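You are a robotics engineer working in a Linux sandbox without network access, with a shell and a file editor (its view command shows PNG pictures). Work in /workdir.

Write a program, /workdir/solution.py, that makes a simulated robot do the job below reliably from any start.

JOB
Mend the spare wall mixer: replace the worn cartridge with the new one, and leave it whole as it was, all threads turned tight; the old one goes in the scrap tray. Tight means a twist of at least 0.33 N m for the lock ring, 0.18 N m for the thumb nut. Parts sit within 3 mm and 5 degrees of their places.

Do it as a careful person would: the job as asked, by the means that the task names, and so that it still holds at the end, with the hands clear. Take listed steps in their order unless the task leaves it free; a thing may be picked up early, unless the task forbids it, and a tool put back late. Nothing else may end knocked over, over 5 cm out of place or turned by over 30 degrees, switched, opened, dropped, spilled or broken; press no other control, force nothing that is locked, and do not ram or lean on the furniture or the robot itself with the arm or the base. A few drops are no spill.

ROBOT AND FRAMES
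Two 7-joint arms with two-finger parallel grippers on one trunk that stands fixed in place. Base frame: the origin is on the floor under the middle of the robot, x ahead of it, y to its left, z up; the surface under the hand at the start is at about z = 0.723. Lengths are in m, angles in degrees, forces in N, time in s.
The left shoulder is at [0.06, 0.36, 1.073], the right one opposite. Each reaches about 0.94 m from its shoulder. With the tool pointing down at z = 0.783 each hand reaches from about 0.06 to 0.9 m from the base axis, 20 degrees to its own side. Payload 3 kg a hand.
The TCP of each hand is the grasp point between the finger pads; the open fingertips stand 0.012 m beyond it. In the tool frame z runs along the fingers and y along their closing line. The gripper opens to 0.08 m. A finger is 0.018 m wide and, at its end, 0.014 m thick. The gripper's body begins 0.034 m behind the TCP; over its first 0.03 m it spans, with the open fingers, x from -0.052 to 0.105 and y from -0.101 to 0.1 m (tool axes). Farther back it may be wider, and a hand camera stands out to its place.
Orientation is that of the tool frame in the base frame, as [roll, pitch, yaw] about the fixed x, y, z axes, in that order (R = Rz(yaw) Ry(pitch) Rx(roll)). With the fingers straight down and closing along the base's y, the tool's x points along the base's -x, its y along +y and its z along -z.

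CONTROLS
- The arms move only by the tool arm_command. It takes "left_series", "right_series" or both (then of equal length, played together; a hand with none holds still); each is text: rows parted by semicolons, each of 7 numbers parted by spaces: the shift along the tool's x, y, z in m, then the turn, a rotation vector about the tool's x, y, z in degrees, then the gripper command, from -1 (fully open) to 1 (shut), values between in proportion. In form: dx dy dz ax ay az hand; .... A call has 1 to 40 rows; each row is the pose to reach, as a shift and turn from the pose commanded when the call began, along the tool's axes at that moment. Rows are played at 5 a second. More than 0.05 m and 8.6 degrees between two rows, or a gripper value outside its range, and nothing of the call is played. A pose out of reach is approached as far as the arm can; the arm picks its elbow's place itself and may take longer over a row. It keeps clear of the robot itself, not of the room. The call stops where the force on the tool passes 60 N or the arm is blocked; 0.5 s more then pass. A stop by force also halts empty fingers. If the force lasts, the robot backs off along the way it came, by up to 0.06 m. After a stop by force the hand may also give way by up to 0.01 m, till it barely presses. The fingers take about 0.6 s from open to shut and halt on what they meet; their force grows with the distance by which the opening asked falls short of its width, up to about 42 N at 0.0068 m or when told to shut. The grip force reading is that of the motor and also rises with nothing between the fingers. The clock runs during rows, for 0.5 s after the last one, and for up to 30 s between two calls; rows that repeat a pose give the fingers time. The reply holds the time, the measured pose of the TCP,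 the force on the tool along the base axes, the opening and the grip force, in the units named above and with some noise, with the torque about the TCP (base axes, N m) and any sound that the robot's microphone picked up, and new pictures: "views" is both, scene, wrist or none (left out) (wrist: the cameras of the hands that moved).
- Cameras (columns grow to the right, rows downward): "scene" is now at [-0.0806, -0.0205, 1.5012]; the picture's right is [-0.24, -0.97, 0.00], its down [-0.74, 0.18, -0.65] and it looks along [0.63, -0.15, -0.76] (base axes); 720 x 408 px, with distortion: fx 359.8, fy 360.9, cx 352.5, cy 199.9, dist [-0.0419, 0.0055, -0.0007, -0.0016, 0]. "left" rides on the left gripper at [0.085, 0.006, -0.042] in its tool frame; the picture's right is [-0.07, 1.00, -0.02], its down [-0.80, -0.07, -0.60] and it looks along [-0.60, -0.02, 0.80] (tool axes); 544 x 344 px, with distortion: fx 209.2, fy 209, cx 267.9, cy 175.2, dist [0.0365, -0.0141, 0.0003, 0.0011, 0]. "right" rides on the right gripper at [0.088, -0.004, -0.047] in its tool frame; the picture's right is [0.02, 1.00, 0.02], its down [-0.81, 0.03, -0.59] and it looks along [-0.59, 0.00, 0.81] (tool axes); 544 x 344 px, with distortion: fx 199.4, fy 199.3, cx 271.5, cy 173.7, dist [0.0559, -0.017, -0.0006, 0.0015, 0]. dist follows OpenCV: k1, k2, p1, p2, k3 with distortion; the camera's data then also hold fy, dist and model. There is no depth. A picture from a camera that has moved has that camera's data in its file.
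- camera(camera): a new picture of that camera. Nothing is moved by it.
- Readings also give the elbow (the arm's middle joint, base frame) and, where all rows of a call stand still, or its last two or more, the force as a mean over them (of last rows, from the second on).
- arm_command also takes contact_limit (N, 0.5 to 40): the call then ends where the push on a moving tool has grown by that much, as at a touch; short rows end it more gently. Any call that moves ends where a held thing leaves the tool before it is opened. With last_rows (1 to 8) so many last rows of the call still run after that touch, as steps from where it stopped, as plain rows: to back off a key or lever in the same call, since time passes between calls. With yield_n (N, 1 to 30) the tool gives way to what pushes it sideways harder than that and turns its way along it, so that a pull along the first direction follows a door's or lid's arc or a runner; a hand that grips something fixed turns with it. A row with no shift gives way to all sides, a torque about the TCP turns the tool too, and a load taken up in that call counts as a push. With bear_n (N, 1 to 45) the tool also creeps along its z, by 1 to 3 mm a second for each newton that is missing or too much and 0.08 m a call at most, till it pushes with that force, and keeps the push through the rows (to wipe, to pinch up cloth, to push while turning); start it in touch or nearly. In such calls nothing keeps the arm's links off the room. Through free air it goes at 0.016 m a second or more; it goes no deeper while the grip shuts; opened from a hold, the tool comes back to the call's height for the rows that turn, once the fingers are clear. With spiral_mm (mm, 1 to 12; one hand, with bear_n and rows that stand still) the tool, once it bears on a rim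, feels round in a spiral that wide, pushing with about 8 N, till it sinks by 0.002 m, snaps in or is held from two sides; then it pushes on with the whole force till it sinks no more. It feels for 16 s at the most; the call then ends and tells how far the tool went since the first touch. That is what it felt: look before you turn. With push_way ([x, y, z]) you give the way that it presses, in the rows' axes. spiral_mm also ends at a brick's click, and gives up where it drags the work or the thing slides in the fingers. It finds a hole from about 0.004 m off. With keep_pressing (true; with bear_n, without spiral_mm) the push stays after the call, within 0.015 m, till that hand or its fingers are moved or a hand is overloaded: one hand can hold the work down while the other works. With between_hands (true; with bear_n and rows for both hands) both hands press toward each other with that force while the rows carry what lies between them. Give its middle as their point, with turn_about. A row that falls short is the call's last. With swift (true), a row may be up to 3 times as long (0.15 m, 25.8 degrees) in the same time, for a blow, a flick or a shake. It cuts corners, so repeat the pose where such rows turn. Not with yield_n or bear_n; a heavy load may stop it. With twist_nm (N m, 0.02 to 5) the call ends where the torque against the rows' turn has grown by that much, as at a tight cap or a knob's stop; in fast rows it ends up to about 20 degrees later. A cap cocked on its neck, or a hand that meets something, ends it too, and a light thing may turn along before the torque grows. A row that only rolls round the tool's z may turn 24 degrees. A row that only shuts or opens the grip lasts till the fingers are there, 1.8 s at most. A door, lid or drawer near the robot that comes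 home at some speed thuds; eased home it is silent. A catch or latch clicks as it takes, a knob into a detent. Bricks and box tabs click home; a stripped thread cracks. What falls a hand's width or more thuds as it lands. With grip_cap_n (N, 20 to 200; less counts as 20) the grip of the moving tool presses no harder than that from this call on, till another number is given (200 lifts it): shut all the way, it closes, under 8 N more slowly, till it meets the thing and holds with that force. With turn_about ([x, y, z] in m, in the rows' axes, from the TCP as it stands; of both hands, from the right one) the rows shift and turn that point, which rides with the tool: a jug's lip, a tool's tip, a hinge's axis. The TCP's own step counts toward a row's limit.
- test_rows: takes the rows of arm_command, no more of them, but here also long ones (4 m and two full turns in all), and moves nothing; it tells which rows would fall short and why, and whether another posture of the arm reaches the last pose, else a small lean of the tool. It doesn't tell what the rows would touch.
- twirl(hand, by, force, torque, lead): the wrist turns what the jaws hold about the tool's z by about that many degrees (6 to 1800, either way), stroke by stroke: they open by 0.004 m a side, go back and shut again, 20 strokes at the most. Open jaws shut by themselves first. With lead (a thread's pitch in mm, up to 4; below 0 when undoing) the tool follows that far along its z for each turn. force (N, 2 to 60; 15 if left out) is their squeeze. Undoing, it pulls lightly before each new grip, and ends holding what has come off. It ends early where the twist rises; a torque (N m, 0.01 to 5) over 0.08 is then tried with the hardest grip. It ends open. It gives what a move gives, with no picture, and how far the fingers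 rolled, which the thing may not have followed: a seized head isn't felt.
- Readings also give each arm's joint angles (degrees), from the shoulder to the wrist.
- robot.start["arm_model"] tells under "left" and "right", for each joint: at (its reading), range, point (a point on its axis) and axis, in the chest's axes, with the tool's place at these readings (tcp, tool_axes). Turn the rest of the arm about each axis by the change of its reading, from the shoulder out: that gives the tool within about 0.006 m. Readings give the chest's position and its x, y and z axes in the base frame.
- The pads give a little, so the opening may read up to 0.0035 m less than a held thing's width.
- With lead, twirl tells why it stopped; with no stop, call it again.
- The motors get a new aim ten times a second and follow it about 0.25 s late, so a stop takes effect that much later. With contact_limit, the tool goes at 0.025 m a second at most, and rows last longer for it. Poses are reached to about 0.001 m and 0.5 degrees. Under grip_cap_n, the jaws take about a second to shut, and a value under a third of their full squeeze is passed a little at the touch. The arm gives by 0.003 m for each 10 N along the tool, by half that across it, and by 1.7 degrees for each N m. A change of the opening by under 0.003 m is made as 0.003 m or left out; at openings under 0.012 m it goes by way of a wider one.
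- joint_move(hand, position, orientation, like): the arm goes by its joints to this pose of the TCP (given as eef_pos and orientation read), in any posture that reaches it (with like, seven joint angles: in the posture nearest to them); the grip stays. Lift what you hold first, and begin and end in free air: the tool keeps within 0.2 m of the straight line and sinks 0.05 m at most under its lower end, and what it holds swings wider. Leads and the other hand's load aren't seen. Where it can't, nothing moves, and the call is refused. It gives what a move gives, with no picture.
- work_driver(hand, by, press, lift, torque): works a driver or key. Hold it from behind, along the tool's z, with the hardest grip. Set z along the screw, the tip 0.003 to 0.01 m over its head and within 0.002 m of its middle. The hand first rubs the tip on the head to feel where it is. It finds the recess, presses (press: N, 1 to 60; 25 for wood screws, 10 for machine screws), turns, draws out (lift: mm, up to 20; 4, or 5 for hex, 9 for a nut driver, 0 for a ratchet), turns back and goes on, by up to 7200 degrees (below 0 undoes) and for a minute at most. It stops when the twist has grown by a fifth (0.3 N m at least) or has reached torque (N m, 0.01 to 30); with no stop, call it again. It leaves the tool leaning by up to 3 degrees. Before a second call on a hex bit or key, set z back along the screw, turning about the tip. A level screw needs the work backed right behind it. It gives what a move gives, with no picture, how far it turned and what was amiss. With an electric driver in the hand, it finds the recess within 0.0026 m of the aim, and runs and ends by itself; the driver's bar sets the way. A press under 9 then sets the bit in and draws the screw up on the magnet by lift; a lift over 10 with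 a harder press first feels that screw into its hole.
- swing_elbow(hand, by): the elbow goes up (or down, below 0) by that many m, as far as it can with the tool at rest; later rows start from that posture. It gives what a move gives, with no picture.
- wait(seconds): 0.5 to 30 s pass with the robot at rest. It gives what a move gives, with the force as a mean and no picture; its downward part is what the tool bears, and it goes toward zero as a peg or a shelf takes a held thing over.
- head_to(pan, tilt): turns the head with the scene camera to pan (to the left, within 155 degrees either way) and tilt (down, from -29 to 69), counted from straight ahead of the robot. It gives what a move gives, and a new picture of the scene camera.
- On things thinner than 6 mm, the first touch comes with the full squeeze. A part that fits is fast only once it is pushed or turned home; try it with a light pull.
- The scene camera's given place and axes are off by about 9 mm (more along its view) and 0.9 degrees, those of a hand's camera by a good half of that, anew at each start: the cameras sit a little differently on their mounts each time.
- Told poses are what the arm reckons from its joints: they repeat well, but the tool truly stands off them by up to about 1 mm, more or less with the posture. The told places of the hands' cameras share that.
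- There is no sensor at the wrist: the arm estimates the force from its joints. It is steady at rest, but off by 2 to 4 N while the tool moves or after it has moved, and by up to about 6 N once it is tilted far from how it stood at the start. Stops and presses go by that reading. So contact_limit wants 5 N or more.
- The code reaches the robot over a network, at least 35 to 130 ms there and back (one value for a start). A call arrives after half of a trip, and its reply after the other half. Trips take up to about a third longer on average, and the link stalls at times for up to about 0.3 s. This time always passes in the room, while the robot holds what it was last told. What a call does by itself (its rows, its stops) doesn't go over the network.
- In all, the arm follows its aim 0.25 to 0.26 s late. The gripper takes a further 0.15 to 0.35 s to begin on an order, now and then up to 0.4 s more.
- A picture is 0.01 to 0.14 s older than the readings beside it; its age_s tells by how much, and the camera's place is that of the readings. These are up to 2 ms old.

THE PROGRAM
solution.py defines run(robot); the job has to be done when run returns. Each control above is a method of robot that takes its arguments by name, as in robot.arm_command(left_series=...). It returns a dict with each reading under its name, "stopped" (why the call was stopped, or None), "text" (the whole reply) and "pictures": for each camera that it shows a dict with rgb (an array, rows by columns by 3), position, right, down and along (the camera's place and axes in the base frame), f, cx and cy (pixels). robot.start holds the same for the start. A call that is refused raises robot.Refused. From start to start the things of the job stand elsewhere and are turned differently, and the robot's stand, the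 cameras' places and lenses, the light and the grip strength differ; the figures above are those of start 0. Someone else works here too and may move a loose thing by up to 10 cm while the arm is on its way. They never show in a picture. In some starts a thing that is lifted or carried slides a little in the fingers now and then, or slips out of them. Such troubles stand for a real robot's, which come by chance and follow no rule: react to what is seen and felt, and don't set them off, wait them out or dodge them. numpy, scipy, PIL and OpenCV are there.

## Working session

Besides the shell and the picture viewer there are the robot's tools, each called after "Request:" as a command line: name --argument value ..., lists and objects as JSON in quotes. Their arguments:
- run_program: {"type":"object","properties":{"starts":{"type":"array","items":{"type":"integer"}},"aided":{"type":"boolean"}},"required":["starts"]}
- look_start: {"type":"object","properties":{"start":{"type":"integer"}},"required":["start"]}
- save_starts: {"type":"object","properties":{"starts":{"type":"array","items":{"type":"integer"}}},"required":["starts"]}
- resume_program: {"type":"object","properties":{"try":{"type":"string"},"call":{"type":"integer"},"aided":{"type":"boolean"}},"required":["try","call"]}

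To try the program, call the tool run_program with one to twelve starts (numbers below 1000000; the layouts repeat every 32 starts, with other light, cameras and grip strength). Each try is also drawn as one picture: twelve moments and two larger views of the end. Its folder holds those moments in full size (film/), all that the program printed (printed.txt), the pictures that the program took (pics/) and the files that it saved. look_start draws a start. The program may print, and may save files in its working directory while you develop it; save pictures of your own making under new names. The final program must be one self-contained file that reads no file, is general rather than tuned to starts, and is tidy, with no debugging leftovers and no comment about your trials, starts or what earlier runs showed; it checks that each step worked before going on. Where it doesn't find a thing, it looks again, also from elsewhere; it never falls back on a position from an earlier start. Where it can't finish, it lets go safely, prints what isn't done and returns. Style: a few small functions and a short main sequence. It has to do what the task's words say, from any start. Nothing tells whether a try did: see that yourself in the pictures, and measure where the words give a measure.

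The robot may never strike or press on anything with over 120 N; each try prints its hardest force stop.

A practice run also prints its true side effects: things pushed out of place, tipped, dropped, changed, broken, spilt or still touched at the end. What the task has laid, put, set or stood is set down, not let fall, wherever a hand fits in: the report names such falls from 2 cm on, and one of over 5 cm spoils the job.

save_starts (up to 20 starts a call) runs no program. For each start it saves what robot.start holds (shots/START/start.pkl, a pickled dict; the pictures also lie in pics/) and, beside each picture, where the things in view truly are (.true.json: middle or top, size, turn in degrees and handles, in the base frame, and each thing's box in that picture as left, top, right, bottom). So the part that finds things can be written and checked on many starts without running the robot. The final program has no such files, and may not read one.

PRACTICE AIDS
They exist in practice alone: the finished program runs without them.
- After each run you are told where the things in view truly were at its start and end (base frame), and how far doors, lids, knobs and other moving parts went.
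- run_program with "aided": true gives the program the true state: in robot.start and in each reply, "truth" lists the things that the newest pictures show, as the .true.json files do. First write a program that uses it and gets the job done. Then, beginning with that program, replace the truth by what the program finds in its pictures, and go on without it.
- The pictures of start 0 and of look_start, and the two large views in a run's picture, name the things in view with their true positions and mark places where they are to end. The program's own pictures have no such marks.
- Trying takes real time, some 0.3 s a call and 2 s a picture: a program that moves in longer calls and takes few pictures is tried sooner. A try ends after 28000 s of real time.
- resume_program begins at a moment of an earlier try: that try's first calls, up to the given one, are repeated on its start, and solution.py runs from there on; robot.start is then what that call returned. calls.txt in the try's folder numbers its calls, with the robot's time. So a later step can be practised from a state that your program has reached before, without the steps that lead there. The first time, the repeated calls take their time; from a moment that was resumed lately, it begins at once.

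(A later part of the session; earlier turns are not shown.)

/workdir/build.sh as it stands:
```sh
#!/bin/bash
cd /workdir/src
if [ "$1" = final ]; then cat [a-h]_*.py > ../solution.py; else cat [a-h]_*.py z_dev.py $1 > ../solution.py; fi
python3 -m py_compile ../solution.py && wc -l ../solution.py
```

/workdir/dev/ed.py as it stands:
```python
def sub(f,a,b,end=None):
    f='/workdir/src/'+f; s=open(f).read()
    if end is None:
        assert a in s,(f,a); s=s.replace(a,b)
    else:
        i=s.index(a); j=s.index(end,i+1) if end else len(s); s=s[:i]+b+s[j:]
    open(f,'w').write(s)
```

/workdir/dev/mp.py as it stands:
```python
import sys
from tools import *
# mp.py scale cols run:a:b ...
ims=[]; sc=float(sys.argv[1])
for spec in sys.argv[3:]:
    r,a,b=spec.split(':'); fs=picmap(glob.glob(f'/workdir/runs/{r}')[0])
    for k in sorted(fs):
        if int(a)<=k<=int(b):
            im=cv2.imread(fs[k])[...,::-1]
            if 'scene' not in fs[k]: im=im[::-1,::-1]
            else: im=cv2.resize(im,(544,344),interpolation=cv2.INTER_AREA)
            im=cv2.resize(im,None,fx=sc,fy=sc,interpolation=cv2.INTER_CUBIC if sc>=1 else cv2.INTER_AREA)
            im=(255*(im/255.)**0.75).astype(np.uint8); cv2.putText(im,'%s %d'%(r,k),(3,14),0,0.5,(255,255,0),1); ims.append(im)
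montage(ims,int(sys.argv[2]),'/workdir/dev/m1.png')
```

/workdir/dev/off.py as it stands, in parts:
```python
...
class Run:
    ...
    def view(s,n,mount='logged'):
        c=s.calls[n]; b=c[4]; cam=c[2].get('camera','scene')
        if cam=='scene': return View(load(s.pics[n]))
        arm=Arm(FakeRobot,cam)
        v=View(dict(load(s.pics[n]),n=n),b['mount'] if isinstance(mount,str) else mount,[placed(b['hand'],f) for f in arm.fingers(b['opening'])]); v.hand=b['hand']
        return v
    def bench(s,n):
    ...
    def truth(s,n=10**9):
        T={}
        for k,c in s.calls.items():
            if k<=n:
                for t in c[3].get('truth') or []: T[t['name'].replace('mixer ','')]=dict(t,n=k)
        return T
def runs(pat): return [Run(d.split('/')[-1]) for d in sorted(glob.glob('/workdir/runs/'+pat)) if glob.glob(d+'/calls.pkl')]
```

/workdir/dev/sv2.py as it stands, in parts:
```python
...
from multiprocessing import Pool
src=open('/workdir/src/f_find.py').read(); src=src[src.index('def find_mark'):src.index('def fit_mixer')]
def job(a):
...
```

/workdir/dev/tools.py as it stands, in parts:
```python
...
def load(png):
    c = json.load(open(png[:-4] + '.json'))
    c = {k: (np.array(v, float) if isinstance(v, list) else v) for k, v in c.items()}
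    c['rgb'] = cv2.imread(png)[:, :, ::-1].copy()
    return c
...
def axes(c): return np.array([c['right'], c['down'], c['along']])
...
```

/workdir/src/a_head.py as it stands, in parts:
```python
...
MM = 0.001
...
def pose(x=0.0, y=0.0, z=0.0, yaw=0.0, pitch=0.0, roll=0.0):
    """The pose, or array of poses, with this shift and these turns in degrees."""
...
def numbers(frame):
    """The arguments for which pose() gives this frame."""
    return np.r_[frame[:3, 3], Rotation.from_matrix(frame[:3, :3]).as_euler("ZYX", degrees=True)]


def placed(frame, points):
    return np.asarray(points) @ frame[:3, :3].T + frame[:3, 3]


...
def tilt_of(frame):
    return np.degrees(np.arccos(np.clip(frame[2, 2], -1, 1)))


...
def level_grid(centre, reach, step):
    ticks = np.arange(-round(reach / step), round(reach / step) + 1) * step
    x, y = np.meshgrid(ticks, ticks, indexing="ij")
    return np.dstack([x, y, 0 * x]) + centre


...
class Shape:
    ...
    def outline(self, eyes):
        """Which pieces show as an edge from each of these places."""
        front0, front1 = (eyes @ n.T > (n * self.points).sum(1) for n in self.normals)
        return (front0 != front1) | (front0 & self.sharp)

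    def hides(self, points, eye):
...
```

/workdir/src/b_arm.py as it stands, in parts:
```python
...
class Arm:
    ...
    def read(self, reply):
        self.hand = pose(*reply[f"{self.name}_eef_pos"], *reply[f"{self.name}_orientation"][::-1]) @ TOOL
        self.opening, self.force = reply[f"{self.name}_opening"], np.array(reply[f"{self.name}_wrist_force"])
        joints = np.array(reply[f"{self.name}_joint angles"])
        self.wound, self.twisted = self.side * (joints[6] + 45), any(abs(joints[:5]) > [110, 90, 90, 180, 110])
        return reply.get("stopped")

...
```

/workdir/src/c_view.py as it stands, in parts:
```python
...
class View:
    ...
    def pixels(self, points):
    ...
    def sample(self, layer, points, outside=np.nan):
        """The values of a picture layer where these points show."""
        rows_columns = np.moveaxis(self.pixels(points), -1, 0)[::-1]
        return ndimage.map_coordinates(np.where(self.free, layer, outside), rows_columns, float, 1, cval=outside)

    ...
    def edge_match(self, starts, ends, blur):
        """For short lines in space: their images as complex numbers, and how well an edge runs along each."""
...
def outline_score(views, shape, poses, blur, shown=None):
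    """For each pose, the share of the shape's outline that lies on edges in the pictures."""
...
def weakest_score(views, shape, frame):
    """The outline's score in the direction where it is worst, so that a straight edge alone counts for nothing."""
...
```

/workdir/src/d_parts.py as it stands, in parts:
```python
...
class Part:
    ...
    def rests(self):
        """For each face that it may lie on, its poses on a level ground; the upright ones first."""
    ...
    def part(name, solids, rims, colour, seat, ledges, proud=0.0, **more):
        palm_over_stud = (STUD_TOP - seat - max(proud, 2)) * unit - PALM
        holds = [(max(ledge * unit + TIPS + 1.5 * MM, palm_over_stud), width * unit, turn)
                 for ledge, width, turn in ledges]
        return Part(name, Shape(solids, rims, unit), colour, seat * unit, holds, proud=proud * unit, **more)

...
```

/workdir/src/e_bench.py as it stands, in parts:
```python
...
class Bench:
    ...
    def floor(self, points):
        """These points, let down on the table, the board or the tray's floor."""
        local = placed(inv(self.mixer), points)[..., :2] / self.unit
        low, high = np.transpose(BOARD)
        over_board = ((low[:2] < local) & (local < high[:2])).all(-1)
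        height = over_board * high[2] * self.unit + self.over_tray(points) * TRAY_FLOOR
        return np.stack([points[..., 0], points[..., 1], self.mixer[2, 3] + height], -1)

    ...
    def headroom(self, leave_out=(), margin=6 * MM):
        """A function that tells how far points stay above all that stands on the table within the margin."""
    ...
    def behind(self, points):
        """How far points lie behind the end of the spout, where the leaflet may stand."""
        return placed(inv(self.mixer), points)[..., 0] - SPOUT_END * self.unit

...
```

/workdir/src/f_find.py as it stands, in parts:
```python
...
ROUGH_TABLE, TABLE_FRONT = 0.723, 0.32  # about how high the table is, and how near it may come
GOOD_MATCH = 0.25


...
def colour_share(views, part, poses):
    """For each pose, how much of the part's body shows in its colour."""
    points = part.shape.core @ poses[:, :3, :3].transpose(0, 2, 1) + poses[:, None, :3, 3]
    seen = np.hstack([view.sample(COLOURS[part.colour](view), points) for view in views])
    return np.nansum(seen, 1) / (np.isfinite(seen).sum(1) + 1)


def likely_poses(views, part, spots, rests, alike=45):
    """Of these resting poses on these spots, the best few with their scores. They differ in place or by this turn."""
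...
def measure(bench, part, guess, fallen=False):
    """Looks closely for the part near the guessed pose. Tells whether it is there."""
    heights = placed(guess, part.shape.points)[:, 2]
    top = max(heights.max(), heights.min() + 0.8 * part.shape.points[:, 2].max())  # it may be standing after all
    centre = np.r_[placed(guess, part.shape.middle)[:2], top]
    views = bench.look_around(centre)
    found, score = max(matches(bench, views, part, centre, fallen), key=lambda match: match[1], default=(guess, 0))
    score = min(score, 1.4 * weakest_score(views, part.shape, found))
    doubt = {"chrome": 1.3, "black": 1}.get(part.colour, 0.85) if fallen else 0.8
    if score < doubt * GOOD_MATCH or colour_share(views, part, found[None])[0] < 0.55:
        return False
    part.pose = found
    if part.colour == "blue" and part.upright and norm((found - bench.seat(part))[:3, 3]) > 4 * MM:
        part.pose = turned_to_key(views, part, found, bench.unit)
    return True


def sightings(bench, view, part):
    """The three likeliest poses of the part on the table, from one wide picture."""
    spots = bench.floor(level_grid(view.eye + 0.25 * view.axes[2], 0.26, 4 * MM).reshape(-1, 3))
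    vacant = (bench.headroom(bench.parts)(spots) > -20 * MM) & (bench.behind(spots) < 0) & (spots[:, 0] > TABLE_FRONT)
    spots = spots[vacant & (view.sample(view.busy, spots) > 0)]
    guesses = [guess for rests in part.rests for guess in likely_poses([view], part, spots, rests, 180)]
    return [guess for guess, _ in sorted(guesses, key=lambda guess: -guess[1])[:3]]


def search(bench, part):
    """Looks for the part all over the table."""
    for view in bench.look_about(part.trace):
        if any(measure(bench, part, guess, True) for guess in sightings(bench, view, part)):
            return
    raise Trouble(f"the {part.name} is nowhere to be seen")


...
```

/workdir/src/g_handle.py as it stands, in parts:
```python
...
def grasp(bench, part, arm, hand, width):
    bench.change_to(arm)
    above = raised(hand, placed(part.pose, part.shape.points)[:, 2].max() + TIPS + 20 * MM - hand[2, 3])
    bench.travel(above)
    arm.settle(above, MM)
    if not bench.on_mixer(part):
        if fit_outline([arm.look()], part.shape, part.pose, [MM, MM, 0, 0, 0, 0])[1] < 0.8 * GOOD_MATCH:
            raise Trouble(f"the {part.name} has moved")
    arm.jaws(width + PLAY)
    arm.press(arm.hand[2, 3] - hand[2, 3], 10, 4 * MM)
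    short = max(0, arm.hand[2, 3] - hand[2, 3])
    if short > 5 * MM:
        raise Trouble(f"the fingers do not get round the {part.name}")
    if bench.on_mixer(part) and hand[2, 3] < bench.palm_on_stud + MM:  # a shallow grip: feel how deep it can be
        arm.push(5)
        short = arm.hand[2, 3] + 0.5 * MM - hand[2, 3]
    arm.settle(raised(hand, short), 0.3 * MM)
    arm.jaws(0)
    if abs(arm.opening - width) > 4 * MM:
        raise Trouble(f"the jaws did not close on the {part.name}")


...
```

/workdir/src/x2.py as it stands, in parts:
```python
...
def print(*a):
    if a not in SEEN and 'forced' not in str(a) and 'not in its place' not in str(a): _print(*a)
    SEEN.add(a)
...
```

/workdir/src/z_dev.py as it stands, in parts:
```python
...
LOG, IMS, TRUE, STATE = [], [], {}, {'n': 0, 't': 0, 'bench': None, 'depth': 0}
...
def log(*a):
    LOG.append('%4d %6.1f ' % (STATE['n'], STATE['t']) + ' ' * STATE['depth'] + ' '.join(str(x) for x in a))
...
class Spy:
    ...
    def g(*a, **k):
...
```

```bash
cd /workdir; grep "fit_outline -> lever" runs/059_start220/log.txt | awk '$1>511' | sed 's/  */ /g; s/\[ /[/g' | sort -k7,7nr | awk '!s[$1]++' | head -30 | cut -c1-120; cd dev; python3 mp.py 1 2 059_start220:514:522
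```

```text
 781 2108.3 fit_outline -> lever x3 0.41 at [112.9 759.2 38.7 -139.1 -9.9 90.5] tilt 91 TRUE@781 [-227.8 142.5 0.3] yaw 
1158 3492.3 fit_outline -> lever x3 0.37 at [113.1 749.2 43.5 -137.6 -34.3 -90.8] tilt 91 TRUE@1158 [-227.8 142.5 0.3] y
1001 2951.1 fit_outline -> lever x3 0.35 at [-192.4 141.8 0.6 -2.9 -0.3 4.4] tilt 4 TRUE@1001 [-227.8 142.5 0.3] yaw -3 
1176 3560.2 fit_outline -> lever x3 0.34 at [-352.8 -239.4 -21.7 -89.5 3.1 -72.6] tilt 73 TRUE@1176 [-227.8 142.5 0.3] y
1199 3621.7 fit_outline -> lever x3 0.34 at [-353.7 -237.3 -18.1 -90.2 0.7 -72.9] tilt 73 TRUE@1199 [-227.8 142.5 0.3] y
 638 1625.0 fit_outline -> lever x3 0.33 at [-193.3 141.7 -1.2 -2.8 0.8 0.9] tilt 1 TRUE@638 [-227.8 142.5 0.3] yaw -3 t
 645 1654.7 fit_outline -> lever x3 0.33 at [-193.2 141.5 -1.5 -2.8 0.9 0.5] tilt 1 TRUE@645 [-227.8 142.5 0.3] yaw -3 t
 980 2880.4 fit_outline -> lever x3 0.33 at [-193. 141.1 -1.5 -3. 1.3 -0.1] tilt 1 TRUE@980 [-227.8 142.5 0.3] yaw -3 ti
1013 3004.7 fit_outline -> lever x3 0.33 at [-193.2 141.3 -1.3 -2.8 1.2 0.1] tilt 1 TRUE@1013 [-227.8 142.5 0.3] yaw -3 
 616 1546.6 fit_outline -> lever x3 0.32 at [-193.5 141.5 -1.5 -2.6 1.2 0.8] tilt 1 TRUE@616 [-227.8 142.5 0.3] yaw -3 t
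1020 3033.9 fit_outline -> lever x3 0.32 at [-193.1 141.7 -1.1 -2.8 1.1 0.9] tilt 1 TRUE@1020 [-227.8 142.5 0.3] yaw -3 
1152 3471.4 fit_outline -> lever x3 0.32 at [150.4 796.6 15.2 -138.9 -34.3 -90.3] tilt 90 TRUE@1152 [-227.8 142.5 0.3] y
1386 4344.9 fit_outline -> lever x3 0.32 at [-193.5 141.4 -1.4 -2.9 1. 0.2] tilt 1 TRUE@1386 [-227.8 142.5 0.3] yaw -3 t
1393 4372.8 fit_outline -> lever x3 0.32 at [-193.2 141.4 -1.2 -2.9 0.8 0.4] tilt 1 TRUE@1393 [-227.8 142.5 0.3] yaw -3 
 609 1517.3 fit_outline -> lever x3 0.31 at [-193.1 140.8 -1.2 -3. 0.8 -1. ] tilt 1 TRUE@609 [-227.8 142.5 0.3] yaw -3 t
1357 4233.9 fit_outline -> lever x3 0.31 at [-192.9 141.4 -1.1 -2.9 1. 0.1] tilt 1 TRUE@1357 [-227.8 142.5 0.3] yaw -3 t
1364 4263.4 fit_outline -> lever x3 0.31 at [-193.2 140.8 0.8 -3.4 -0.1 2.8] tilt 3 TRUE@1364 [-227.8 142.5 0.3] yaw -3 
 843 2346.7 fit_outline -> lever x3 0.27 at [-52.1 -370.7 18.8 -92.7 1.3 101.3] tilt 101 TRUE@843 [-227.8 142.5 0.3] yaw
1233 3736.3 fit_outline -> lever x3 0.27 at [-67.8 -370.5 28. -94.6 0.5 -130.1] tilt 130 TRUE@1233 [-227.8 142.5 0.3] ya
1243 3771.1 fit_outline -> lever x3 0.27 at [-55.4 -369.3 7.3 -94.9 -1.5 -80.4] tilt 80 TRUE@1243 [-227.8 142.5 0.3] yaw
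 856 2383.1 fit_outline -> lever x3 0.26 at [-50.9 -364.2 17.2 -93.3 -0.3 104.7] tilt 105 TRUE@856 [-227.8 142.5 0.3] ya
 831 2316.0 fit_outline -> lever x3 0.25 at [-55.1 -305. 20.3 86.8 -4.6 108.5] tilt 108 TRUE@831 [-227.8 142.5 0.3] yaw 
1146 3450.8 fit_outline -> lever x3 0.25 at [112.9 765.6 18.8 -139.6 -37.5 -89. ] tilt 89 TRUE@1146 [-227.8 142.5 0.3] y
1189 3594.6 fit_outline -> lever x3 0.25 at [25.1 -396.8 22. -94.8 0.8 -143.2] tilt 143 TRUE@1189 [-227.8 142.5 0.3] yaw
 809 2219.1 fit_outline -> lever x3 0.24 at [-29.6 -651.1 -6.3 179.5 0.2 -65.7] tilt 66 TRUE@809 [-227.8 142.5 0.3] yaw 
1217 3701.1 fit_outline -> lever x3 0.23 at [-56.2 -306.4 19. 87.2 -1.5 115.1] tilt 115 TRUE@1217 [-227.8 142.5 0.3] yaw
1345 4166.5 fit_outline -> lever x3 0.23 at [-361. 489.6 -9.3 -87.1 3. -59.9] tilt 60 TRUE@1345 [-227.8 142.5 0.3] yaw -
1374 4297.0 fit_outline -> lever x3 0.23 at [63.1 -37.1 17. 91.8 -5.9 71. ] tilt 71 TRUE@1374 [-227.8 142.5 0.3] yaw -3 
 583 1397.9 fit_outline -> lever x3 0.22 at [-356.3 437.7 5.4 -92.6 -6. 118.5] tilt 118 TRUE@583 [-227.8 142.5 0.3] yaw 
 729 1911.0 fit_outline -> lever x3 0.22 at [6.3 -78.7 31. -87.6 2.6 108. ] tilt 108 TRUE@729 [-227.8 142.5 0.3] yaw -3 
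```

View /workdir/dev/m1.png

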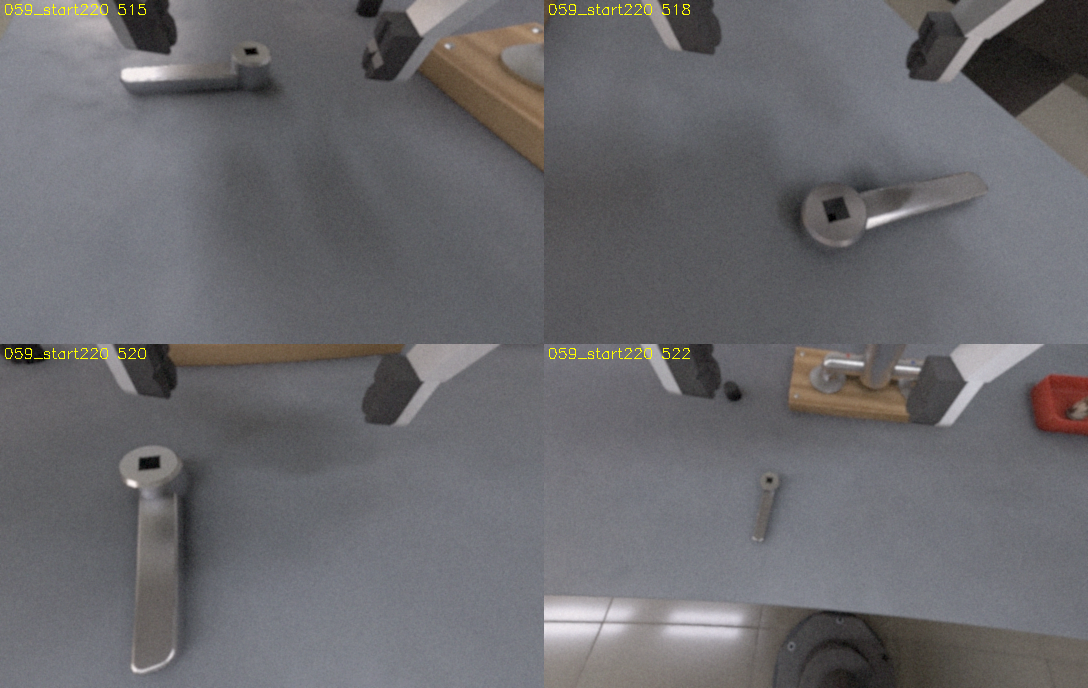

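```bash
cd /workdir/dev; cat > th.py <<'E'
from off import *
import re
from multiprocessing import Pool
def job(name):
    r=Run(name); G={}
    for l in open(r.dir+'/log.txt'):
        m=re.match(r' *(\d+) .*fit_outline -> (lever|cover sleeve) x3 ([\d.]+) at \[(.*?)\] tilt.*TRUE@(\d+) \[(.*?)\]',l)
        if m: G.setdefault((int(m[1]),m[2]),[]).append((float(m[3]),np.array(m[4].split(),float),np.array(m[6].split(),float),int(m[5])))
    out=[]
    for (n,pn),L in G.items():
        try:
            B=r.bench(n); part=[p for p in B.parts if p.name==pn][0]
            def lean(v): 
                return not any(abs(v[4]-p)<.06 and abs(abs(v[5])-q)<.06 for p,q in ((0,0),(-8,180),(-5,90),(0,180),(90,0))) and abs(v[4])<89.9 and norm(v[:2])>8
            s,v,t,tn=max(L,key=lambda e:e[0]*(0.8 if lean(e[1]) else 1)); s*=0.8 if lean(v) else 1
            if norm(v[:2])<8 and v[2]>60: continue
            F=pose(*v[:3]*MM,*v[3:]); d=norm(placed(F,part.shape.points.min(0)/2+part.shape.points.max(0)/2)[:2]*1000-t[:2])
            if d<8 and tilt_of(F)<1 and s>0.36: out.append((name,n,pn,s,1,1,d,0,v)); continue
            if s<0.17 and d>8: continue
            cams=[k for k in sorted(r.calls) if k<=n and r.calls[k][1]=='camera'][-3:]; views=[r.view(k) for k in cams]
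            T=B.mixer@F
            out.append((name,n,pn,s,1.4*weakest_score(views,part.shape,T),colour_share(views,part,T[None])[0],d,tilt_of(F),v))
        except Exception as e: pass
    return out
names=[d.split('/')[-2] for p in sys.argv[1:] for d in sorted(glob.glob('/workdir/runs/'+p+'/calls.pkl'))]
with Pool(2) as p: R=sum(p.map(job,names),[])
pickle.dump(R,open('th.pkl','wb'))
for pn in ('lever','cover sleeve'):
    T=sorted([e for e in R if e[2]==pn and e[6]<8],key=lambda e:min(e[3:5])); F=sorted([e for e in R if e[2]==pn and e[6]>=8],key=lambda e:-min(e[3:5]))
    print(pn,len(T),len(F))
    for tag,L in (('T',T[:14]),('F',F[:12])):
        for e in L: print(tag,e[0],e[1],'s %.2f w %.2f col %.2f d %.0f tilt %.0f'%e[3:8],e[8][:3].round())
E
timeout 570 python3 th.py '04*' '05*'
```

```text
lever 197 26
T 041_start123 468 s 0.30 w 0.26 col 0.98 d 2 tilt 0 [-60. 240.   1.]
T 059_start220 154 s 0.27 w 0.31 col 0.98 d 1 tilt 0 [-200.   85.   -0.]
T 059_start220 1386 s 0.31 w 0.28 col 0.98 d 1 tilt 0 [-193.  141.   -1.]
T 059_start220 616 s 0.29 w 0.29 col 0.98 d 0 tilt 0 [-193.  141.   -1.]
T 059_start220 980 s 0.30 w 0.29 col 0.98 d 1 tilt 0 [-193.  142.    0.]
T 059_start220 609 s 0.29 w 0.31 col 0.98 d 1 tilt 0 [-193.  141.   -1.]
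T 059_start220 1357 s 0.29 w 0.32 col 0.98 d 1 tilt 0 [-193.  142.   -1.]
T 059_start220 1020 s 0.30 w 0.29 col 0.98 d 1 tilt 0 [-193.  142.   -0.]
T 041_start123 128 s 0.31 w 0.29 col 0.98 d 2 tilt 0 [-59. 240.   1.]
T 059_start220 645 s 0.32 w 0.30 col 0.98 d 1 tilt 0 [-193.  141.   -1.]
T 059_start220 1013 s 0.31 w 0.30 col 0.98 d 1 tilt 0 [-193.  142.   -0.]
T 056_start318 539 s 0.30 w 0.37 col 0.98 d 2 tilt 0 [-201.   81.   -1.]
T 059_start220 1001 s 0.30 w 0.31 col 0.98 d 1 tilt 0 [-193.  142.   -0.]
T 059_start220 1364 s 0.30 w 0.32 col 0.98 d 1 tilt 0 [-193.  141.   -1.]
F 052_start158 131 s 0.19 w 0.14 col 0.51 d 175 tilt 126 [-0.  6. 34.]
F 059_start220 799 s 0.18 w 0.05 col 0.98 d 399 tilt 171 [-344. -272.   19.]
F 059_start220 1189 s 0.20 w 0.04 col 0.52 d 569 tilt 143 [  25. -397.   22.]
F 059_start220 1427 s 0.18 w 0.03 col 0.28 d 474 tilt 139 [ -42. -283.   22.]
F 047_start145 1274 s 0.19 w 0.02 col 0.98 d 195 tilt 120 [-362.  277.   16.]
F 059_start220 1374 s 0.18 w -0.00 col 0.72 d 370 tilt 71 [ 63. -37.  17.]
F 052_start155 901 s 0.18 w -0.00 col 0.98 d 20 tilt 140 [-217.   92.   34.]
F 059_start220 1158 s 0.30 w -0.01 col 0.93 d 720 tilt 91 [113. 749.  44.]
F 059_start220 991 s 0.18 w -0.02 col 0.69 d 372 tilt 72 [ 66. -38.  12.]
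F 059_start220 1146 s 0.23 w -0.02 col 0.97 d 760 tilt 90 [130. 780.  10.]
F 059_start220 729 s 0.18 w -0.03 col 0.98 d 291 tilt 108 [  6. -79.  31.]
F 059_start220 781 s 0.35 w -0.03 col 0.88 d 754 tilt 90 [124. 769.  21.]
cover sleeve 201 6
T 043_start189 166 s 0.23 w 0.37 col 0.98 d 1 tilt 177 [-106.   32.   32.]
T 054_start186 446 s 0.25 w 0.41 col 0.98 d 1 tilt 180 [-180.  -18.   31.]
T 041_start123 162 s 0.32 w 0.35 col 0.98 d 1 tilt 0 [-200.  -40.    1.]
T 059_start220 192 s 0.33 w 0.40 col 0.98 d 1 tilt 0 [-180.  200.   -1.]
T 059_start220 482 s 0.33 w 0.41 col 0.98 d 1 tilt 0 [-180.  200.   -1.]
T 041_start123 429 s 0.34 w 0.37 col 0.98 d 1 tilt 0 [-200.  -40.    0.]
T 053_start178 414 s 0.35 w 0.45 col 0.98 d 1 tilt 0 [-199.  -36.   -1.]
T 052_start158 573 s 0.36 w 0.40 col 0.98 d 1 tilt 90 [-13. 322.  29.]
T 054_start185 392 s 0.36 w 0.45 col 0.98 d 0 tilt 0 [-199.  -40.   -0.]
T 048_start153 489 s 0.37 w 1.00 col 1.00 d 1 tilt 0 [-192.  -32.   -0.]
T 052_start158 193 s 0.37 w 0.43 col 0.98 d 0 tilt 180 [-255.  -76.   34.]
T 052_start158 549 s 0.37 w 0.44 col 0.98 d 1 tilt 180 [-255.  -77.   34.]
T 054_start180 202 s 0.37 w 1.00 col 1.00 d 0 tilt 0 [-179.  201.   -0.]
T 054_start185 163 s 0.37 w 1.00 col 1.00 d 0 tilt 0 [-200.  -39.   -1.]
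F 054_start191 481 s 0.54 w 0.62 col 0.98 d 66 tilt 180 [-161.    2.   32.]
F 054_start186 487 s 0.22 w 0.08 col 0.82 d 185 tilt 136 [ 12. -62.  54.]
F 054_start186 473 s 0.20 w 0.05 col 0.29 d 170 tilt 90 [-57.  77.  43.]
F 043_start144 155 s 0.24 w -0.04 col 0.98 d 111 tilt 90 [-53.  70.  -6.]
F 054_start191 470 s 0.18 w -0.08 col 0.94 d 66 tilt 87 [-55.  63.   2.]
F 052_start160 1136 s 0.20 w -0.09 col 0.73 d 115 tilt 85 [-52.  70.  28.]
```

```bash
cd /workdir/dev; sed -e 's/(lever|cover sleeve)/(thumb nut|lock ring|worn cartridge|new cartridge)/; s/for pn in (.lever.,.cover sleeve.)/for pn in ("thumb nut","lock ring","worn cartridge","new cartridge")/; s/T\[:14\]/T[:4]/; s/F\[:12\]/F[:7]/; s/th.pkl/th2.pkl/' th.py > th2.py; timeout 570 python3 th2.py '04*' '05*'
```

```text
thumb nut 193 52
T 041_start123 95 s 0.43 w 1.00 col 1.00 d 2 tilt 0 [-199.   81.    1.]
T 048_start151 389 s 0.45 w 0.63 col 0.97 d 1 tilt 90 [-126.  -97.   12.]
T 041_start123 508 s 0.52 w 1.00 col 1.00 d 2 tilt 0 [-199.   81.    1.]
T 059_start197 495 s 0.52 w 1.00 col 1.00 d 1 tilt 0 [-199.   80.    0.]
F 048_start149 134 s 0.32 w 0.55 col 0.00 d 539 tilt 66 [ -13. -177.    4.]
F 048_start149 168 s 0.31 w 0.55 col 0.00 d 539 tilt 146 [ -17. -168.   16.]
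F 048_start149 547 s 0.31 w 0.55 col 0.01 d 540 tilt 148 [ -18. -168.   15.]
F 048_start149 573 s 0.31 w 0.55 col 0.00 d 539 tilt 147 [ -18. -168.   16.]
F 048_start149 297 s 0.30 w 0.45 col 0.01 d 540 tilt 46 [ -24. -178.   -0.]
F 048_start149 529 s 0.30 w 0.41 col 0.02 d 539 tilt 52 [ -24. -180.   -1.]
F 048_start149 656 s 0.30 w 0.39 col 0.00 d 540 tilt 53 [ -24. -181.    1.]
lock ring 203 5
T 052_start161 667 s 0.44 w 0.55 col 0.81 d 2 tilt 180 [-283.   56.   28.]
T 050_start151 50 s 0.45 w 0.72 col 0.89 d 0 tilt 176 [-117.   79.   27.]
T 050_start151 75 s 0.47 w 0.71 col 0.89 d 1 tilt 177 [-240.  299.   27.]
T 048_start151 805 s 0.48 w 0.73 col 0.88 d 0 tilt 176 [-239.  300.   27.]
F 048_start151 719 s 0.49 w 0.61 col 0.93 d 59 tilt 180 [-170.   -7.   25.]
F 048_start151 737 s 0.46 w 0.55 col 0.87 d 59 tilt 180 [-170.   -6.   25.]
F 048_start154 461 s 0.46 w 0.75 col 0.70 d 61 tilt 176 [-139.    8.   30.]
F 048_start151 757 s 0.45 w 0.54 col 0.90 d 59 tilt 180 [-170.   -7.   25.]
F 052_start160 223 s 0.26 w -0.10 col 0.57 d 112 tilt 90 [-53. -14.  35.]
worn cartridge 221 1
T 047_start145 999 s 0.22 w 0.41 col 0.98 d 2 tilt 80 [  37. -296.   18.]
T 047_start145 469 s 0.22 w 0.41 col 0.98 d 2 tilt 79 [  37. -296.   18.]
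T 047_start145 1049 s 0.22 w 0.43 col 0.98 d 1 tilt 81 [  37. -297.   19.]
T 047_start145 1062 s 0.22 w 0.34 col 0.98 d 2 tilt 80 [  38. -296.   18.]
F 043_start144 260 s 0.51 w 0.75 col 0.96 d 222 tilt 0 [  12. -221.    5.]
new cartridge 242 0
T 041_start123 300 s 0.29 w 0.38 col 0.93 d 2 tilt 0 [-108. -149.    1.]
T 059_start220 354 s 0.29 w 0.35 col 0.94 d 1 tilt 0 [-201. -139.   -0.]
T 041_start123 40 s 0.30 w 0.39 col 0.93 d 1 tilt 0 [-108. -148.    2.]
T 047_start146 316 s 0.30 w 0.37 col 0.95 d 2 tilt 90 [  42. -246.   13.]
```

```bash
cd /workdir/dev; cat > sg.py <<'E'
from off import *
import re
from multiprocessing import Pool
def weak(views, shape, frame, blur):
    sums = np.full(2, 1e-6)
    for view in views:
        eye = placed(inv(frame), view.eye)
        shown = shape.outline(eye) & ~shape.hides(shape.points, eye)
        starts, ends = (placed(frame, shape.points + half * shape.spans)[shown] for half in (-0.5, 0.5))
        line, match = view.edge_match(starts, ends, blur)
        weights = np.array([np.nan_to_num(match), np.where(np.isnan(match), 0.3, 1)])
        sums += weights @ abs(line) - abs(weights @ (line ** 2 / abs(line)))
    return sums[0] / sums[1]
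def job(a):
    name,n,pn=a; r=Run(name); B=r.bench(n); part=[p for p in B.parts if p.name==pn][0]; view=r.view(n)
    for p in B.parts:
        if p.pose is None: p.trace=B.mixer[:3,3]+[-.1,0,0]
    t=r.truth(n)[pn]
    spots = B.floor(level_grid(view.eye + 0.25 * view.axes[2], 0.26, 4 * MM).reshape(-1, 3))
    vacant = (B.headroom(B.parts)(spots) > -20 * MM) & (B.behind(spots) < 0) & (spots[:, 0] > TABLE_FRONT)
    spots = spots[vacant & (view.sample(view.busy, spots) > 0)]
    G = [g for rests in part.rests for g in likely_poses([view], part, spots, rests, 180)]
    G=[(s,weak([view],part.shape,g,2),norm(placed(g,part.shape.points.min(0)/2+part.shape.points.max(0)/2)[:2]-t['centre'][:2])<0.02) for g,s in G]
    G.sort(key=lambda g:-g[0])
    px=view.pixels(np.array(t['centre']))
    return '%s %d %s px %s '%(name,n,pn,px.round())+' '.join('%s%.2f/%.2f'%('*'*int(g[2]),g[0],g[1]) for k,g in enumerate(G) if k<4 or g[2])+' of %d'%len(G)
jobs=[]
for pat in sys.argv[1:]:
  for r in runs(pat):
    L=open(r.dir+'/log.txt').read()
    cnt=0
    for m in re.finditer(r'(?m)^ *(\d+) +[\d.]+ +search (lever|cover sleeve)',L):
        n0=int(m[1]); e=re.compile(r'(?m)^ *(\d+) .*(MEASURED|!! search)').search(L,m.end()); n1=int(e[1]) if e else n0+300
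        for n in range(n0+1,n1):
            c=r.calls.get(n)
            if c and c[1]=='camera' and c[4]['hand'][2,3]-c[4]['mixer'][2,3]>0.2 and any(m[2] in t['name'] for t in c[3].get('truth') or []) and cnt<8:
                jobs.append((r.name,n,m[2])); cnt+=1
print(len(jobs))
with Pool(2) as p:
    for s in p.imap(job,jobs): print(s,flush=True)
E
timeout 570 python3 sg.py '059*' '05[0-4]*' '04*'
```

```text
23
059_start220 522 lever px [322. 182.] 0.62/0.59 0.55/0.42 0.54/0.18 0.51/0.19 of 16
059_start220 548 lever px [385. 187.] 0.55/0.52 0.55/0.35 0.54/0.51 0.54/0.09 of 16
059_start220 574 lever px [203. 169.] 0.62/-0.03 0.56/-0.13 0.55/-0.10 0.54/-0.09 of 16
059_start220 600 lever px [442.  -2.] *0.46/0.44 *0.44/0.50 0.41/0.06 0.35/-0.15 *0.32/0.13 of 11
059_start220 629 lever px [196. -17.] *0.46/0.51 *0.42/0.46 0.38/-0.05 0.36/-0.01 of 12
059_start220 660 lever px [617. 209.] 0.46/0.50 0.45/-0.15 0.42/0.51 0.42/-0.05 of 16
059_start220 692 lever px [750.  14.] 0.41/-0.10 0.40/-0.05 0.39/-0.05 0.37/0.32 of 16
059_start220 732 lever px [ 17. 151.] 0.57/-0.16 0.55/-0.12 0.53/0.02 0.53/-0.20 of 16
052_start155 325 cover sleeve px [345. 164.] *0.63/0.60 0.60/0.52 0.55/0.38 *0.53/0.51 *0.37/0.35 of 8
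052_start155 903 lever px [257. 171.] *0.94/0.34 *0.82/0.34 0.81/-0.38 0.79/-0.25 *0.78/-0.20 *0.72/-0.20 *0.71/-0.44 *0.59/-0.00 of 13
052_start158 134 lever px [320.  59.] *0.70/0.43 *0.65/0.63 *0.52/0.45 0.48/-0.33 *0.47/0.26 *0.41/-0.08 of 10
052_start158 184 cover sleeve px [197.  21.] *0.80/0.78 0.73/-0.11 *0.71/0.61 0.67/-0.13 *0.54/0.54 of 6
052_start160 1138 cover sleeve px [305. 106.] *0.80/0.65 0.71/0.08 0.70/0.12 0.63/-0.07 *0.55/0.48 *0.49/0.52 of 10
```

```bash
cd /workdir/dev; cat > e.py <<'E'
from ed import sub
sub('f_find.py', """    doubt = {"chrome": 1.3, "black": 1}.get(part.colour, 0.85) if fallen else 0.8
    if score < doubt * GOOD_MATCH or""", """    if score < FAIR_MATCH or""")
sub('f_find.py', "GOOD_MATCH = 0.25\n", "FAIR_MATCH, GOOD_MATCH = 0.2, 0.25\n")
sub('g_handle.py', "< 0.8 * GOOD_MATCH", "< FAIR_MATCH")
sub('f_find.py', '''    """The three likeliest poses of the part on the table, from one wide picture."""''',
 '''    """The likeliest poses of the part in one wide picture: three near where it was last, then three elsewhere."""''')
sub('f_find.py', """    guesses = [guess for rests in part.rests for guess in likely_poses([view], part, spots, rests, 180)]
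    return [guess for guess, _ in sorted(guesses, key=lambda guess: -guess[1])[:3]]
""", """    near = norm((spots - part.trace)[:, :2], axis=1) < 0.115
    for some in spots[near], spots[~near]:
        guesses = [guess for rests in part.rests for guess in likely_poses([view], part, some, rests, 180)]
        yield from [guess for guess, _ in sorted(guesses, key=lambda guess: -guess[1])[:3]]
""")
E
python3 e.py; cat > t.py <<'E'
from off import *
r=Run('059_start220')
for n in (522,548,574):
    B=r.bench(n); part=B.parts[1]; part.trace=placed(B.mixer,[-.2,.085,0]); v=r.view(n)
    print(list(likely_poses([v],part,np.zeros((0,3)),part.rests[0])))
    hub=placed(B.mixer,[-.193,.1415,0]); e=cv2.GaussianBlur(norm(v.ridges, axis=2) ** 3, (0, 0), 8)[::2, ::2]; e=ndimage.maximum_filter(e,25)
    print('busy',v.sample(e,hub[None]),np.percentile(e,[5,25,50]))
    for g in sightings(B,v,part): print(n,numbers(inv(B.mixer)@g)*[1000,1000,1000,1,1,1],outline_score([v],part.shape,g[None],2))
E
python3 t.py
```

```text
[]
busy [0.07] [0. 0. 0.]
522 [-194.1   139.89   21.95    0.3    -8.    180.  ] [0.35]
522 [-193.1   143.87    0.      0.3     0.      0.  ] [0.34]
522 [-193.69  129.64   13.4    -5.7    -5.    -90.  ] [0.31]
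522 [-373.53  267.75   13.4   -89.7    -5.     90.  ] [0.62]
522 [-349.23  266.4    13.4   -89.7    -5.     90.  ] [0.55]
522 [-373.06  299.99   13.4   -89.7    -5.     90.  ] [0.54]
[]
busy [0.07] [0. 0. 0.]
548 [-196.82  136.56   21.95   -5.7    -8.    180.  ] [0.32]
548 [-191.42  136.85    0.     -5.7     0.      0.  ] [0.32]
548 [-197.05  122.34   13.4   -11.7    -5.    -90.  ] [0.25]
548 [-349.36  202.84   13.4   -89.7    -5.     90.  ] [0.55]
548 [-349.33  239.07   13.4   -89.7    -5.     90.  ] [0.55]
548 [-369.68  204.63   13.4   -89.7    -5.     90.  ] [0.54]
[]
busy [0.09] [0. 0. 0.]
574 [-195.37  141.19   21.95   -5.7    -8.    180.  ] [0.35]
574 [-193.94  141.05    0.     -5.7     0.      0.  ] [0.33]
574 [-265.39  145.09   21.95 -179.7    -8.    180.  ] [0.27]
574 [-372.04  426.15   13.4   -89.7    -5.     90.  ] [0.62]
574 [-349.51  440.71   13.4   -89.7    -5.     90.  ] [0.56]
574 [-349.48  476.94   13.4   -89.7    -5.     90.  ] [0.55]
```

```bash
cd /workdir; W=170 dev/lg 059_start212 310 324 | grep -v FIT; python3 - <<'E'
import pickle
c=pickle.load(open('runs/059_start212/calls.pkl','rb'))
for n,name,kw,r,b in c:
    if (322<=n<=340) and name!='camera':
        h='left' if 'left_series' in kw else 'right'
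        s=kw.get(h+'_series','')
        print(n,h,r['time'],s.count(';')+1,r[h+'_eef_pos'],r[h+'_orientation'],r[h+'_joint angles'],[ (k,v) for k,v in r.items() if 'reach' in k or 'short' in k])
E
```

```text
 314 721.8 measure -> MEASURED new cartridge [64.1 -159.6 -0.2 97.9 0. 0. ] tilt 0 TRUE@314 [63.9 -161.6 -0.4] yaw 97 tilt 0 (3s)
 314 721.8 choose_grip -> None 
 314 721.8 park new cartridge
 314 721.8 choose_grip -> left [64.1 -159.6 53.1 157.9 40. 0. ] w 18.0 
 317 731.6 . joint_move {'position': [0.45, -0.25, 1.08], 'orientation': [180, 0, 180], 'like': [15, -15, 5, 135, 0, 60, 20]} z 365.2 open 80.0 F [0.3, -0.2, 1.7] 
 321 738.1 . joint_move {'position': [0.45, 0.25, 1.08], 'orientation': [180, 0, 180], 'like': [15, -15, 5, 135, 0, 60, 20]} z 365.7 open 79.8 F [-0.8, 2.1, 0.0] 
 324 746.2 . {12} z 108.8 open 79.8 F [0.0, 0.6, 0.9] 
322 left 743.2 22 [0.695, 0.0411, 0.8861] [-179.8, -30.5, 20.7] [22.8, 35.4, 6.9, 100.7, -52.4, 34.1, -89.7] []
323 left 745.3 7 [0.7719, -0.0243, 0.8244] [179.7, -40.1, -29.3] [9.8, 60.0, 18.1, 79.1, -62.9, 5.9, -135.0] []
324 left 746.2 1 [0.7715, -0.0244, 0.8232] [179.8, -40.1, -29.4] [9.8, 60.1, 18.0, 79.1, -63.0, 5.7, -135.0] []
325 left 747.0 1 [0.7727, -0.0254, 0.8234] [179.8, -40.1, -29.4] [9.8, 60.3, 18.3, 78.7, -62.8, 6.0, -135.4] []
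326 left 747.8 1 [0.7727, -0.0254, 0.8236] [-179.6, -39.9, -30.3] [9.5, 60.4, 18.7, 78.7, -62.7, 6.5, -136.4] []
328 left 749.5 1 [0.7726, -0.0254, 0.8235] [-179.6, -39.9, -30.3] [9.5, 60.4, 18.7, 78.7, -62.7, 6.4, -136.4] []
329 left 753.1 15 [0.7726, -0.0256, 0.7672] [-179.6, -39.9, -30.3] [12.6, 67.6, 14.5, 72.6, -64.4, 3.3, -133.4] []
330 left 753.9 1 [0.7718, -0.0249, 0.7678] [179.8, -40.1, -29.5] [12.9, 67.4, 13.8, 72.9, -64.6, 2.8, -132.1] []
331 left 754.8 1 [0.7731, -0.0246, 0.7668] [179.7, -40.1, -29.4] [12.7, 67.7, 14.1, 72.5, -64.4, 2.9, -132.5] []
332 left 755.6 1 [0.7721, -0.0253, 0.7674] [-179.6, -39.9, -29.9] [13.1, 67.3, 13.8, 72.8, -64.6, 3.3, -132.2] []
333 left 756.8 1 [0.772, -0.0256, 0.7676] [-179.6, -39.9, -29.9] [13.1, 67.3, 13.8, 72.8, -64.6, 3.3, -132.2] []
334 left 762.0 22 [0.64, -0.0237, 0.8024] [-179.4, -39.8, 88.9] [43.9, 67.4, -4.3, 51.8, -25.0, 89.1, -42.9] []
335 left 763.4 20 [0.6227, -0.0238, 0.7822] [-179.2, -39.9, 104.9] [42.6, 81.7, -5.5, 27.7, -16.0, 104.4, -33.9] [('left hand out of reach, approached as far as the arm can', 'row 4 (row 4: the arm is stretched; short by 0.005 m and 7.0 degrees)')]
336 left 766.0 10 [0.6211, -0.0233, 0.7678] [-179.2, -39.8, 104.9] [45.7, 84.9, -17.8, 25.1, -4.1, 104.0, -36.0] []
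337 left 771.6 22 [0.6133, 0.1713, 0.8225] [-179.6, -39.8, 127.1] [38.5, 48.4, -17.8, 85.3, -5.5, 83.1, -28.1] []
338 left 776.6 22 [0.6514, 0.3843, 0.7828] [-179.3, -39.7, 151.8] [21.1, 56.5, -24.7, 79.9, 3.5, 83.2, -29.4] []
339 left 778.9 8 [0.671, 0.4533, 0.7826] [180.0, -40.4, 172.7] [9.2, 65.1, -24.8, 62.7, 11.3, 95.1, -20.4] []
340 left 781.6 11 [0.6713, 0.4538, 0.768] [-179.6, -40.2, 172.3] [8.7, 66.6, -24.2, 61.8, 11.5, 94.1, -20.4] []
```

```bash
cd /workdir; ./build.sh
```

```text
1471 ../solution.py
```

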